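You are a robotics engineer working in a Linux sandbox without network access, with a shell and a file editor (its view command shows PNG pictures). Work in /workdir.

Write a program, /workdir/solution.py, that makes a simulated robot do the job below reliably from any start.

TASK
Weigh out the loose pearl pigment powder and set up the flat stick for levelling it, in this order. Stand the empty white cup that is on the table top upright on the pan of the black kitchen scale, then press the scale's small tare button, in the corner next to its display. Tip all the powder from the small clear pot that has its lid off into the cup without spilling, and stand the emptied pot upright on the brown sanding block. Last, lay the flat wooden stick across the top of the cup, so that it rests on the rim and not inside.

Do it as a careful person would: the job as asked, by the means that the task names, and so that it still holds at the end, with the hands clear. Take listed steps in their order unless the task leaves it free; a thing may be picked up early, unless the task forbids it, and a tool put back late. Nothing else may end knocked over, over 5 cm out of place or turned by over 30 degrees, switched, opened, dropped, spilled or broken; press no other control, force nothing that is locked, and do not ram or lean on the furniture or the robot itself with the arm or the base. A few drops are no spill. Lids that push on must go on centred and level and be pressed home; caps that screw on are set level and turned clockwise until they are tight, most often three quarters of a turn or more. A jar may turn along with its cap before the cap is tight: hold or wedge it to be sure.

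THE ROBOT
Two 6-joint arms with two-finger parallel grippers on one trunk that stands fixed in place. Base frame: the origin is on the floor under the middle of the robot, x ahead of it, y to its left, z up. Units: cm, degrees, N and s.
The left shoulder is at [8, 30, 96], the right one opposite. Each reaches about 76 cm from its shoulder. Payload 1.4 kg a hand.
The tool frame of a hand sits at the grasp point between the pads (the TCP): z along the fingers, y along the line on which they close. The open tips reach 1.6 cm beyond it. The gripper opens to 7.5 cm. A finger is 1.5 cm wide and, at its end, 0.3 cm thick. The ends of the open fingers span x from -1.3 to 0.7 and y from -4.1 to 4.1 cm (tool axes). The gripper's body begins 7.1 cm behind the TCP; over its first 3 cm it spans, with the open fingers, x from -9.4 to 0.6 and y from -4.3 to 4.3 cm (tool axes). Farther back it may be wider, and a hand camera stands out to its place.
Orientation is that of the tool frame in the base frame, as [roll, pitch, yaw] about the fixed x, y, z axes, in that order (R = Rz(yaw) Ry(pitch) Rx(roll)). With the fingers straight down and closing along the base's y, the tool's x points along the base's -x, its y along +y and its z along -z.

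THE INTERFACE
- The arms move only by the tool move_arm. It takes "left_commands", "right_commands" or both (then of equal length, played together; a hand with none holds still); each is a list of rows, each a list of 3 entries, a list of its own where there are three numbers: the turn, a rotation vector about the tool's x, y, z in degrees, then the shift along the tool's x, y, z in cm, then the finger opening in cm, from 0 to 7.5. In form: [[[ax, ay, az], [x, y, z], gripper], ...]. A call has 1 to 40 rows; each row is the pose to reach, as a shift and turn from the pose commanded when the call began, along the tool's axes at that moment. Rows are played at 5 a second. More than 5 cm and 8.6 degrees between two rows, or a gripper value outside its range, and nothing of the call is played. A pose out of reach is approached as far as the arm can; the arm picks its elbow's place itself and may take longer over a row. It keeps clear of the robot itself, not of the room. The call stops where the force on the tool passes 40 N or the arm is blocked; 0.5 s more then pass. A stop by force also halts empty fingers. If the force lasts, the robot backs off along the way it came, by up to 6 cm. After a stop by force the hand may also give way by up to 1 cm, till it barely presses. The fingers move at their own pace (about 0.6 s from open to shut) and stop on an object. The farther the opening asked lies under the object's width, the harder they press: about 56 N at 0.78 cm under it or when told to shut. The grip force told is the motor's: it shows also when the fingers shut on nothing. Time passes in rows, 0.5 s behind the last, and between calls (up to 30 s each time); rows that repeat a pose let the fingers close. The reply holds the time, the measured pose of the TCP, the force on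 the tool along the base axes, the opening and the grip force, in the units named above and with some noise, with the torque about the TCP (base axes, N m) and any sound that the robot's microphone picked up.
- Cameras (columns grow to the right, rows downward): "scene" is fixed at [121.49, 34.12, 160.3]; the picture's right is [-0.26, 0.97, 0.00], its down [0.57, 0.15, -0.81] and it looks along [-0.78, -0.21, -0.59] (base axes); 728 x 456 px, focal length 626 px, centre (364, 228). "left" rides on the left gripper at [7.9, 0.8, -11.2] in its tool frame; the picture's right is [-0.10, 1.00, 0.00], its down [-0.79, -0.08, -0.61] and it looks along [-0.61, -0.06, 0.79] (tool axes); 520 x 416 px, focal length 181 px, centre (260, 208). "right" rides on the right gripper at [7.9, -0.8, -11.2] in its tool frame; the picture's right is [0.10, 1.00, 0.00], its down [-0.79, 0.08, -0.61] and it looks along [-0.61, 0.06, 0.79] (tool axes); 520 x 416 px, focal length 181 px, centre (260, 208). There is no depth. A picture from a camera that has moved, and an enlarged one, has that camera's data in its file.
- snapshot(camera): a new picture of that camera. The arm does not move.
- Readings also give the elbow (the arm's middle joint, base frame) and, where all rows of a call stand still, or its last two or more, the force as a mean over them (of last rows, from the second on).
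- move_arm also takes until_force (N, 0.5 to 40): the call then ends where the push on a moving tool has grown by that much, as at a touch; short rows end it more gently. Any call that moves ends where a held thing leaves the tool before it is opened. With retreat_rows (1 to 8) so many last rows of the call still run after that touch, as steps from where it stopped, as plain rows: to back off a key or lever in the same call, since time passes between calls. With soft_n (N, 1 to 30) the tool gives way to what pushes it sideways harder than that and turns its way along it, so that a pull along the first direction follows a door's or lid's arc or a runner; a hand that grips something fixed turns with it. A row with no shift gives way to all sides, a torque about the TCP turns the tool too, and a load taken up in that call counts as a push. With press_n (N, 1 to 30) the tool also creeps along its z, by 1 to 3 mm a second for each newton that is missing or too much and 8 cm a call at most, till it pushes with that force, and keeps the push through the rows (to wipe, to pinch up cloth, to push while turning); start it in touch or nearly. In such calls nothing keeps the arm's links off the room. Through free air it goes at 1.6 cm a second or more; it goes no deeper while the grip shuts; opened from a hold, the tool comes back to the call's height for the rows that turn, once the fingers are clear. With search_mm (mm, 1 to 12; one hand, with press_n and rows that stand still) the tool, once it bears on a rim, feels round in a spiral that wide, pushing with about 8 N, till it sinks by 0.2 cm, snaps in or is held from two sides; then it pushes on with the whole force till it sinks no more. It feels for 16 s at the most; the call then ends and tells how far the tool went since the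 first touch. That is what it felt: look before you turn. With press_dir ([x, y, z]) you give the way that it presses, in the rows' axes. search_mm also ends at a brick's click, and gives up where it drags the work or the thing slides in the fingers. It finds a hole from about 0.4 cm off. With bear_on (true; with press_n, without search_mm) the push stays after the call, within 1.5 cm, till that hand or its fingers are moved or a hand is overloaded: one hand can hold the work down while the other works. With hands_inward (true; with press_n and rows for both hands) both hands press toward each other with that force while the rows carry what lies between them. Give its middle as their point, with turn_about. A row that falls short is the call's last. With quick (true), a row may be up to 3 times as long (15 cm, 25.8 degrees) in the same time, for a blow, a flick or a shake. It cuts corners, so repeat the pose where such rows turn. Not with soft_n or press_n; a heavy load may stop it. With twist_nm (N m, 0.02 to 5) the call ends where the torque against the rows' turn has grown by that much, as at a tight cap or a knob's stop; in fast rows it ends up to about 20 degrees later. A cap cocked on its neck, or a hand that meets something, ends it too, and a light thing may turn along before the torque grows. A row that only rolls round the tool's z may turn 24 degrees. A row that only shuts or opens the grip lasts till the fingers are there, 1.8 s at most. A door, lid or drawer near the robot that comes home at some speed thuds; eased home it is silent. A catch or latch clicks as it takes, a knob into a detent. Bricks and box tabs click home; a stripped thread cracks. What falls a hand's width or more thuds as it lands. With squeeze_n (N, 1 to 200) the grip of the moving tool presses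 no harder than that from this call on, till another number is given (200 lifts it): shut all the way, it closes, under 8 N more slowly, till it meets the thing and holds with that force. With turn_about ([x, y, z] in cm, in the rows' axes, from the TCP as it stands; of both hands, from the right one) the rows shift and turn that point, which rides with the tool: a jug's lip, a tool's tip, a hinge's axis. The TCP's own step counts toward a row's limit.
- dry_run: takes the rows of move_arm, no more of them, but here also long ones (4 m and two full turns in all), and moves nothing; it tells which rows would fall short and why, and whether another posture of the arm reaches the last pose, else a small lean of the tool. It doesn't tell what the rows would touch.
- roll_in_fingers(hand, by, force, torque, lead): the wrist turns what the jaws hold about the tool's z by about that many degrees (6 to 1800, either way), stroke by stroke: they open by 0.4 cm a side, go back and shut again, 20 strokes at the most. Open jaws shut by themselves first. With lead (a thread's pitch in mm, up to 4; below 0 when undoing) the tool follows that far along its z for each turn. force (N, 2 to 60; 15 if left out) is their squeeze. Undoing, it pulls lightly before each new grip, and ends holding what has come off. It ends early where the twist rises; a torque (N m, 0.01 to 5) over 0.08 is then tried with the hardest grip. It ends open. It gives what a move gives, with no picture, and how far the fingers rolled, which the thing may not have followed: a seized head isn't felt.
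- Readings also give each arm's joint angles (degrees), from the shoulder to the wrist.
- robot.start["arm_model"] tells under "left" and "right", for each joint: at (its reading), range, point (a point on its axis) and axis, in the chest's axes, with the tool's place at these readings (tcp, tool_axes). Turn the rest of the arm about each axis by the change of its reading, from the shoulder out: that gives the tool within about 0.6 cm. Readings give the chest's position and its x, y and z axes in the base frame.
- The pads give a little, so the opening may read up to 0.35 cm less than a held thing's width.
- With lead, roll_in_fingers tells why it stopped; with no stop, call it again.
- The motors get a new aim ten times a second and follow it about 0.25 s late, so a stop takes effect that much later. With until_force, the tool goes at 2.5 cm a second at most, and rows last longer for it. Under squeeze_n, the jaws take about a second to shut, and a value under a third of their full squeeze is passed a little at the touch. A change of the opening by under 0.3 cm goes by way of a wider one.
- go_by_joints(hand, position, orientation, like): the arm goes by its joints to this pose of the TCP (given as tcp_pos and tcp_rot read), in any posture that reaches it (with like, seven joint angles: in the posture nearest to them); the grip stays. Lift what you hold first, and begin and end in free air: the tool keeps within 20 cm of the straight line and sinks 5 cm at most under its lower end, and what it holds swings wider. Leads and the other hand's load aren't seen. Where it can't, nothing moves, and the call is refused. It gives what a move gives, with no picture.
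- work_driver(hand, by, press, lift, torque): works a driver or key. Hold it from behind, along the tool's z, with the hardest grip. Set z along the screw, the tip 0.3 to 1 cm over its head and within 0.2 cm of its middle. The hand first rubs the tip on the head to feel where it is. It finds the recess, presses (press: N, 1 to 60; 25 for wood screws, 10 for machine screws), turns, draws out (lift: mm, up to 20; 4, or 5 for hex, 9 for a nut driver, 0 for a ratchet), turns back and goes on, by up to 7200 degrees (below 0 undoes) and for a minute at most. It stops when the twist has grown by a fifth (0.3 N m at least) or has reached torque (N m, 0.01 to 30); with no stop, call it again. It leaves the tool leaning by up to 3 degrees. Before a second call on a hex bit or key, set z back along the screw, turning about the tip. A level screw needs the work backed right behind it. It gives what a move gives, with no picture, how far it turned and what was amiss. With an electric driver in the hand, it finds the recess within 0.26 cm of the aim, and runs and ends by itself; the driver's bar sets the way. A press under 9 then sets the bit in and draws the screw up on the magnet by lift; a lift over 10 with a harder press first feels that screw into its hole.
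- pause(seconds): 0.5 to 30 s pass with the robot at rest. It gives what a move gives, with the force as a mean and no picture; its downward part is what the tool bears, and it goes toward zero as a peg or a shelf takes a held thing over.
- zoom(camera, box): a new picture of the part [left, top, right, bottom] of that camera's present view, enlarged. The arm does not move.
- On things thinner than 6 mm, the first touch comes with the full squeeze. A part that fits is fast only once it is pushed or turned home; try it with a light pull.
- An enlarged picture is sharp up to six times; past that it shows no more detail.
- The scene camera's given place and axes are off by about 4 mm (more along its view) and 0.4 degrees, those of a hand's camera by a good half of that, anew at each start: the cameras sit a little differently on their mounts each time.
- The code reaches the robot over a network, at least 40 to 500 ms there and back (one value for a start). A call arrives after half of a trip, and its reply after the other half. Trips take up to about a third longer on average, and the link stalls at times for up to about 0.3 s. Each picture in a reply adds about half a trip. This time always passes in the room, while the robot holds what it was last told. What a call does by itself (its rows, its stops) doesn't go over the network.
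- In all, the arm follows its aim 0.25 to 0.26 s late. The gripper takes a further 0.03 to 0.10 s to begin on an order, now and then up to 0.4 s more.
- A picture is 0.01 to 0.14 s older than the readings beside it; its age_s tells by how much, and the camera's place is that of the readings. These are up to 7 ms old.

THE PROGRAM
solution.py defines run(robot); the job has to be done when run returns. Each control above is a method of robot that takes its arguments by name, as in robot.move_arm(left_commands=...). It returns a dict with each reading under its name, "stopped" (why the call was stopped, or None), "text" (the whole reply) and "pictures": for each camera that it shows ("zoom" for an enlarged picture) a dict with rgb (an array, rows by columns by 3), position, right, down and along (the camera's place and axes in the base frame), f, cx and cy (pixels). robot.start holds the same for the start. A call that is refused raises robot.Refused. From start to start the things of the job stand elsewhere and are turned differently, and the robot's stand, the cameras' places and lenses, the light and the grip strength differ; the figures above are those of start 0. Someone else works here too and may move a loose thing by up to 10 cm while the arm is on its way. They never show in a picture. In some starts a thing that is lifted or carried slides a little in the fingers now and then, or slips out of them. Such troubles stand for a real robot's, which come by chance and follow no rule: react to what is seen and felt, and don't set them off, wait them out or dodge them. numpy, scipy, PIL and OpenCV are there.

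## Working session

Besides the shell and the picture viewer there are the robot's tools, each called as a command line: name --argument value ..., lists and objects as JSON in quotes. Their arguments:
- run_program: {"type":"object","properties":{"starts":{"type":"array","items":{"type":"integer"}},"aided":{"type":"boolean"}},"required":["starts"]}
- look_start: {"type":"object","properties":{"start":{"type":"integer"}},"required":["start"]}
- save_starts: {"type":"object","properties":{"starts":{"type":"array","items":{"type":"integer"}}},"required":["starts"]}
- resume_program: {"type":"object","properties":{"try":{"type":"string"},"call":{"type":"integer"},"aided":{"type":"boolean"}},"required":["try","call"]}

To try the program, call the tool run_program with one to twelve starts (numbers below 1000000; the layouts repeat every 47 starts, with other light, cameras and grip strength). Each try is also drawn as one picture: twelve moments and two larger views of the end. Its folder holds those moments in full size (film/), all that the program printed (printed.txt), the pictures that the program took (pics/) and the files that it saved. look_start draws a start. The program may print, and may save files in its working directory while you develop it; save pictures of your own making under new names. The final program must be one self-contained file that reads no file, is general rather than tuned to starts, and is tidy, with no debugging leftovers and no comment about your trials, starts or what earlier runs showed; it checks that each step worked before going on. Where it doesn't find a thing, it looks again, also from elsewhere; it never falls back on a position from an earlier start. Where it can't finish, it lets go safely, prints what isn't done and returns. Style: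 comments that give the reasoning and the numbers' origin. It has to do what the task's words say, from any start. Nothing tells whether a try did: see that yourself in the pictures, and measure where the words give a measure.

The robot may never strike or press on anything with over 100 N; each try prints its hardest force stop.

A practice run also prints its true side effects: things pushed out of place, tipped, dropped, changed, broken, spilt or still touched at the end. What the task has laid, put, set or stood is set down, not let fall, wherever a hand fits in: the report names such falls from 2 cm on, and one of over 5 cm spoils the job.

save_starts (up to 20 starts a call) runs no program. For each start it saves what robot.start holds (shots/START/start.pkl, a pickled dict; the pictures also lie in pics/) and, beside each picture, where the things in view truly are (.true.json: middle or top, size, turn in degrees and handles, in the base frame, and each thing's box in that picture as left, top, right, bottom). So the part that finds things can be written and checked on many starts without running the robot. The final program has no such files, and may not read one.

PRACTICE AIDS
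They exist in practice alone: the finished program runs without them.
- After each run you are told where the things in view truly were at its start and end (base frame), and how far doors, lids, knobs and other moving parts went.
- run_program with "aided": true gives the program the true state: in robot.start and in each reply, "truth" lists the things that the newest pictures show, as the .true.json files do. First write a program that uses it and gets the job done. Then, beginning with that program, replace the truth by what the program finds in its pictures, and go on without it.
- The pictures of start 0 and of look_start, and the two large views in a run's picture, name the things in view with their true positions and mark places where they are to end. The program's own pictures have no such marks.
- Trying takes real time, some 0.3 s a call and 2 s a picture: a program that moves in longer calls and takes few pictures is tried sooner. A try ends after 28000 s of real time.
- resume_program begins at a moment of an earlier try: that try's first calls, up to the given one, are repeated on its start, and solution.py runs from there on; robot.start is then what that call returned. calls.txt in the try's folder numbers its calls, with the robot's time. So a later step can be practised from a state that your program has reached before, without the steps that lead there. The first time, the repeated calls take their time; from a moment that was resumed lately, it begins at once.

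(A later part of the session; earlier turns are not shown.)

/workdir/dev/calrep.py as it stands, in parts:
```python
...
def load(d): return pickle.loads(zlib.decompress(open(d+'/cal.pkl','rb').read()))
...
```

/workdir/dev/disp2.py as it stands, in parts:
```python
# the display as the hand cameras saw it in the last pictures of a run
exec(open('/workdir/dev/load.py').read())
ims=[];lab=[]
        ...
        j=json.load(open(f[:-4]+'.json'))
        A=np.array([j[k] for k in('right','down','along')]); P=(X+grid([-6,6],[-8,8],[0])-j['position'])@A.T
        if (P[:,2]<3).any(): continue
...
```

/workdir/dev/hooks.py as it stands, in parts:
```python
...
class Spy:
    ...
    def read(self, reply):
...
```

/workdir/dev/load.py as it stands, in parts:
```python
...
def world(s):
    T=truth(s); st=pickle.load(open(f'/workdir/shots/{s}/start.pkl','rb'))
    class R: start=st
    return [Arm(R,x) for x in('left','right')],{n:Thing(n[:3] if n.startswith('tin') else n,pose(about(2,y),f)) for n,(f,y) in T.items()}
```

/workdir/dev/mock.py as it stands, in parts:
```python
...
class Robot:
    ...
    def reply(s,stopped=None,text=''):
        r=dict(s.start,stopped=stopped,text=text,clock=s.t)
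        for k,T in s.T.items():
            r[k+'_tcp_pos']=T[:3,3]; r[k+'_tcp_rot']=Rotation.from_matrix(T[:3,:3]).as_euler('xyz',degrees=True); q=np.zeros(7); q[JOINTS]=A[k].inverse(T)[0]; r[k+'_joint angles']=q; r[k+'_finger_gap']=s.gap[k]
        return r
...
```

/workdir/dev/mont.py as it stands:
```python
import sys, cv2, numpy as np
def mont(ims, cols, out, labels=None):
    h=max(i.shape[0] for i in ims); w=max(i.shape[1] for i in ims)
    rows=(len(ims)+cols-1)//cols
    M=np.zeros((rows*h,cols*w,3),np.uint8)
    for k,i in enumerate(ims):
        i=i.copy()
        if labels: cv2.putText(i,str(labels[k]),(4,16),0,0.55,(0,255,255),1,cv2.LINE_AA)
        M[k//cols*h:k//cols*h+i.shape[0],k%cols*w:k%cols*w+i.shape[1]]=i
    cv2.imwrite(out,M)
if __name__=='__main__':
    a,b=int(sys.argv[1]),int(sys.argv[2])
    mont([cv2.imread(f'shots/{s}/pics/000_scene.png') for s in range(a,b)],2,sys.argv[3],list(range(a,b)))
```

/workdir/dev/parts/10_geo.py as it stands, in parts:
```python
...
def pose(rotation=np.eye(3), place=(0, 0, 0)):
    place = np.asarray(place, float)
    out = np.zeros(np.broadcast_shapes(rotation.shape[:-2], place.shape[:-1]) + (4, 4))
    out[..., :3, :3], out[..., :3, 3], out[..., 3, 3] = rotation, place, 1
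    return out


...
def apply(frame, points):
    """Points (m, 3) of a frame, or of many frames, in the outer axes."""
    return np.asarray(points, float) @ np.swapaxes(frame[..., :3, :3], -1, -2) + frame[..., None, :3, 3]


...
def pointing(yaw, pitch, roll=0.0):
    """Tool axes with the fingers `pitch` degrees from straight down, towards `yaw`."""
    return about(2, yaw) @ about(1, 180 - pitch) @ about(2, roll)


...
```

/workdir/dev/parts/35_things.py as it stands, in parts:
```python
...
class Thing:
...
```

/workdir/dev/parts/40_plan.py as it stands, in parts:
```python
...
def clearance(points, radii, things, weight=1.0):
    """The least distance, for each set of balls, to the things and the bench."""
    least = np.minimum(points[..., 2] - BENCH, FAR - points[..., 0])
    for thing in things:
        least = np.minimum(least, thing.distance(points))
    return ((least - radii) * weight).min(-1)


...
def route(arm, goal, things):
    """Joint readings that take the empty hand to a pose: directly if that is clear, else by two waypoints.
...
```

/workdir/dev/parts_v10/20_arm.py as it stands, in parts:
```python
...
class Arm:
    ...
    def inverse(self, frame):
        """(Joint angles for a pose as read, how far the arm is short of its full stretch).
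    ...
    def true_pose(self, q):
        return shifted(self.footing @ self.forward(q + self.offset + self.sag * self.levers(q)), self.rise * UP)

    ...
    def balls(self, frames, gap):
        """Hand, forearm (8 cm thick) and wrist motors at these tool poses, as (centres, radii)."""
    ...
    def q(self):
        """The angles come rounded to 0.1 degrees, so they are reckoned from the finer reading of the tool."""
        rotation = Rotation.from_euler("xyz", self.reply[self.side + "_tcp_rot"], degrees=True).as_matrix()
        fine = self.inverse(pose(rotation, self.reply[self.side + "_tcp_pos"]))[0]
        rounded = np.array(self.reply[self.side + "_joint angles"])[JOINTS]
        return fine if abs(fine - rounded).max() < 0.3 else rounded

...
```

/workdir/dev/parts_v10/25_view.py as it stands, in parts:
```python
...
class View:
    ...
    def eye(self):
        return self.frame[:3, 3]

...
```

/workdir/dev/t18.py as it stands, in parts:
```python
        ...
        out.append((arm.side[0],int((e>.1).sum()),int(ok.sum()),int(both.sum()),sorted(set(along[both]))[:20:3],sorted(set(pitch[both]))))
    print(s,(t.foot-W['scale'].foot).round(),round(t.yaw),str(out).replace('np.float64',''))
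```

```bash
cd /workdir && cat > dev/clear_chk.py <<'EOF'
exec(open('/workdir/dev/load.py').read())
def tool(f,side):
    j=json.load(open(f)); s=1 if side=='left' else -1
    cam=pose(Rotation.from_matrix(np.array([j['right'],j['down'],j['along']]).T).as_matrix(),j['position'])
    m=pose(Rotation.from_matrix(np.array([[-0.10*s,1,0],[-0.79,-0.08*s,-0.61],[-0.61,-0.06*s,0.79]]).T).as_matrix(),[7.9,0.8*s,-11.2])
    return cam@np.linalg.inv(m)
for s,side,a,b,cup in((212,'right','091','096',(52.8,-6.6,91.8)),(209,'left','092','097',(57.9,3.2,91.8))):
    arms,things=world(s%47); arm=arms[side=='right']
    A,B=(tool(f'runs/067_start{s}/pics/{n}_{side}.json',side) for n in(a,b))
    qa,qb=arm.inverse(A)[0],arm.inverse(B)[0]
    things['cup']=Thing('cup',pose(np.eye(3),cup)); arm.grip=0
    arm.reply=dict(arm.reply); arm.reply[side+'_tcp_pos']=A[:3,3]; arm.reply[side+'_tcp_rot']=Rotation.from_matrix(A[:3,:3]).as_euler('xyz',degrees=True)
    arm.reply[side+'_joint angles']=np.insert(qa,2,0)
    for name,Q in(('straight',np.linspace(qa,qb,21)),('route',route(arm,B,list(things.values())))):
        F=arm.true_pose(Q)
        print(s,name,'from',A[:3,3],'to',B[:3,3],len(Q))
        print('  tips',[tuple(np.round(p,1)) for p in apply(F,[(0,0,1.6)])[::max(1,len(F)//7),0].tolist()].__repr__().replace('np.float64',''))
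        print('  clearance to the cup',clearance(*arm.balls(F,0),[things['cup']]))
EOF
python3 dev/clear_chk.py
```

```text
212 straight from [ 52.15 -10.89 105.34] to [ 42.62 -12.5   97.59] 21
  tips [((53.5), (-10.6), (104.6)), ((52.7), (-10.5), (102.3)), ((51.5), (-10.5), (100.3)), ((50.0), (-10.8), (98.7)), ((48.3), (-11.2), (97.4)), ((46.3), (-11.7), (96.6)), ((44.3), (-12.3), (96.1))]
  clearance to the cup [ 2.77  2.    1.25  0.54 -0.14 -0.67 -0.6  -0.29  0.06  0.25  0.66  0.89  1.08  1.42  1.89  2.08  2.3   2.62  3.01  3.46  3.95]
212 route from [ 52.15 -10.89 105.34] to [ 42.62 -12.5   97.59] 20
  tips [((52.8), (-10.8), (105.9)), ((51.1), (-10.6), (108.0)), ((49.0), (-8.4), (108.8)), ((46.5), (-6.4), (109.9)), ((44.7), (-5.6), (109.4)), ((44.7), (-7.9), (103.8)), ((43.9), (-10.6), (99.0)), ((43.3), (-11.9), (97.2)), ((42.9), (-12.6), (96.2)), ((42.8), (-12.7), (96.0))]
  clearance to the cup [4.1  5.49 6.22 6.6  7.08 7.71 8.57 9.68 8.86 6.31 4.41 3.93 4.03 3.96 3.8  3.82 3.9  3.95 3.95 3.95]
209 straight from [ 53.59   5.3  106.58] to [47.25 -2.43 98.94] 21
  tips [((54.8), (5.9), (105.7)), ((54.0), (4.4), (104.0)), ((53.0), (3.0), (102.4)), ((51.9), (1.7), (101.0)), ((50.8), (0.4), (99.8)), ((49.7), (-0.8), (98.8)), ((48.6), (-2.1), (98.0))]
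  clearance to the cup [3.93 3.34 2.77 2.24 1.73 1.32 1.14 1.11 1.13 1.39 1.85 2.3  2.73 3.13 3.51 3.89 4.17 4.51 4.9  5.19 5.5 ]
209 route from [ 53.59   5.3  106.58] to [47.25 -2.43 98.94] 20
  tips [((54.4), (4.7), (106.9)), ((53.2), (2.4), (109.3)), ((52.2), (0.4), (109.7)), ((51.5), (-1.3), (108.0)), ((50.9), (-3.1), (106.5)), ((50.1), (-3.7), (103.5)), ((48.7), (-3.2), (99.4)), ((48.2), (-3.0), (98.2)), ((47.9), (-2.9), (97.7)), ((47.8), (-2.9), (97.5))]
  clearance to the cup [5.09 6.3  7.59 9.01 8.29 7.71 7.28 7.01 6.92 7.   6.14 5.95 5.97 5.83 5.77 5.66 5.55 5.5  5.5  5.5 ]
```

```bash
cd /workdir && python3 - <<'EOF'
import sys,cv2,glob
sys.path.insert(0,'dev')
from mont import mont
ims=[];lab=[]
for d,ns in (('066_start203',[145,153,161,164,168,179]),('067_start206',[143,149,158,167,170,176]),('067_start208',[149,153,159,167,170,176]),('067_start211',[151,159,168,171,174,182])):
    for n in ns:
        ims.append(cv2.resize(cv2.imread(glob.glob(f'runs/{d}/pics/{n:03d}_*.png')[0]),(270,216))); lab.append(f'{d[-3:]}:{n}')
mont(ims,6,'dev/m0.png',lab)
EOF
cmp solution.py runs/067_start213/solution.py && cmp solution.py runs/066_start199/solution.py && echo "same file as tried"
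grep -nE "note\(|open\(|pickle|imwrite|truth|traceback|TODO|debug|\btrials?\b|\bstarts\b|earlier run" solution.py; grep -nE "^(import|from) " solution.py; grep -n "print(" solution.py; sed -n 1,22p solution.py
```

```text
same file as tried
12:import cv2
13:import numpy as np
14:from scipy.optimize import least_squares
15:from scipy.spatial.distance import cdist
16:from scipy.spatial.transform import Rotation
1804:        print("The tare button has clicked, but the display could not be seen to read zero.")
1932:            print("Stopped: %s. Not done: %s." % (reason, ", ".join(what for what, _ in steps[k:])))
1936:                print("The hands could not be cleared: %s." % reason)
1938:    print("Done: the powder is in the tared cup, the pot is on the block and the stick lies across the rim.")
"""Weigh out the pigment: cup on the scale, tare, pour, pot on the block, stick across the cup.

Arm          models each arm, so that poses can be tried out before anything moves.
Calibration  corrects the arms' readings and the cameras' places from the paint spots on the bench.
Eyes         finds things by laying their outlines and colours over the pictures.
plan_...     choose the arm, the grip and the way that are in reach and clear of everything.
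Job          does the steps, looks before and after each, and repeats one that has not held.

Units are cm, degrees and N. A pose is a 4 x 4 matrix, in the base frame unless said otherwise.
"""

import cv2
import numpy as np
from scipy.optimize import least_squares
from scipy.spatial.distance import cdist
from scipy.spatial.transform import Rotation

BENCH = 90.0  # height of the bench top
FAR = 87.0  # the strip of bench beyond this x is cluttered with tools, so it counts as a wall
UP = np.array([0.0, 0.0, 1.0])
```

View /workdir/dev/m0.png

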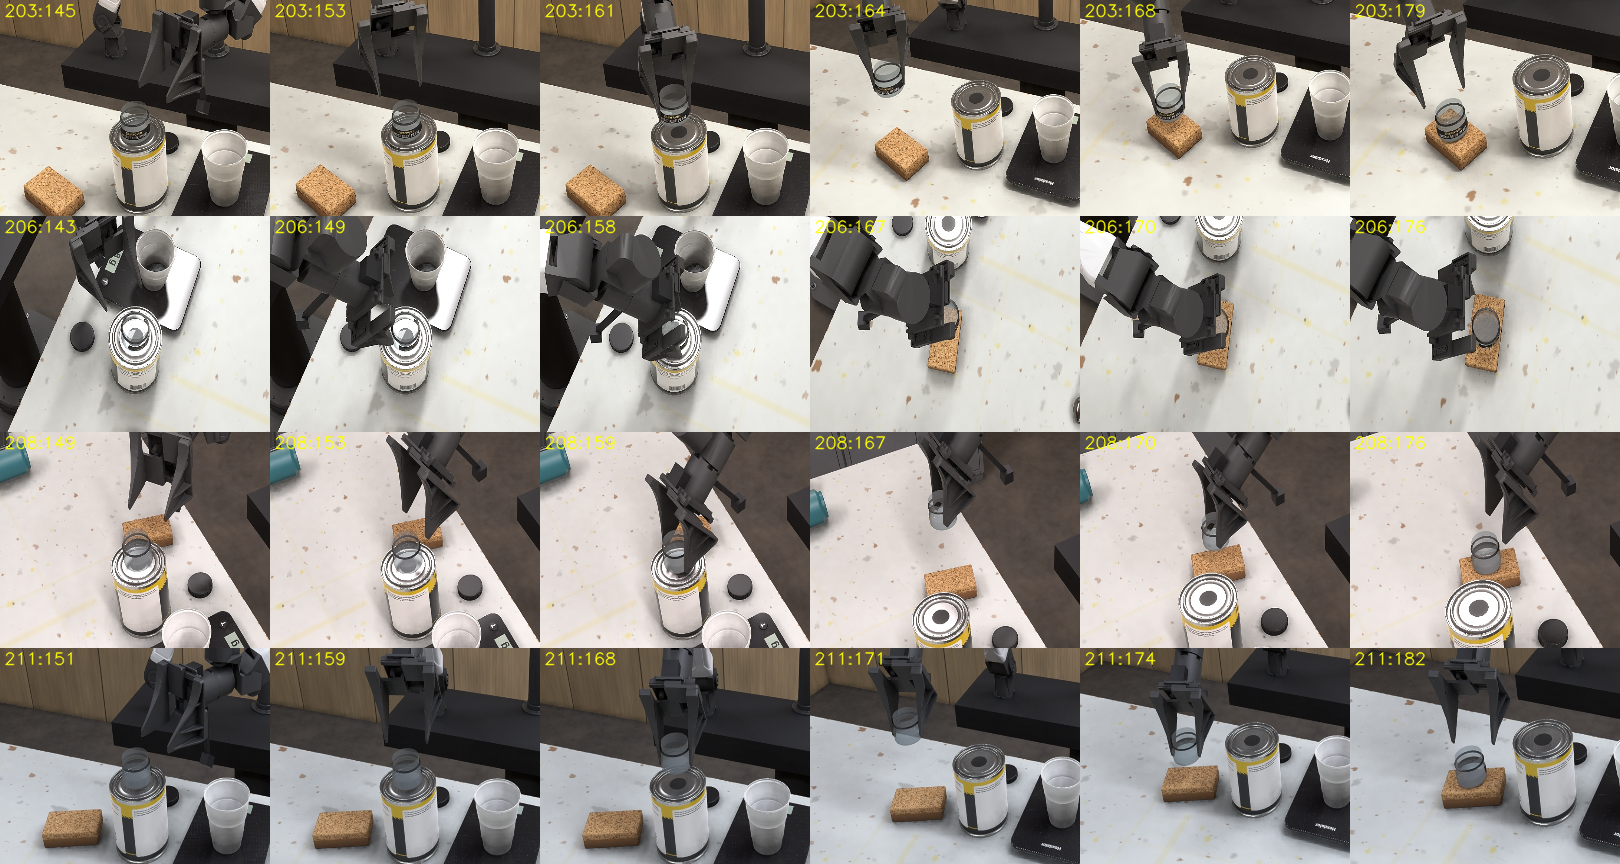

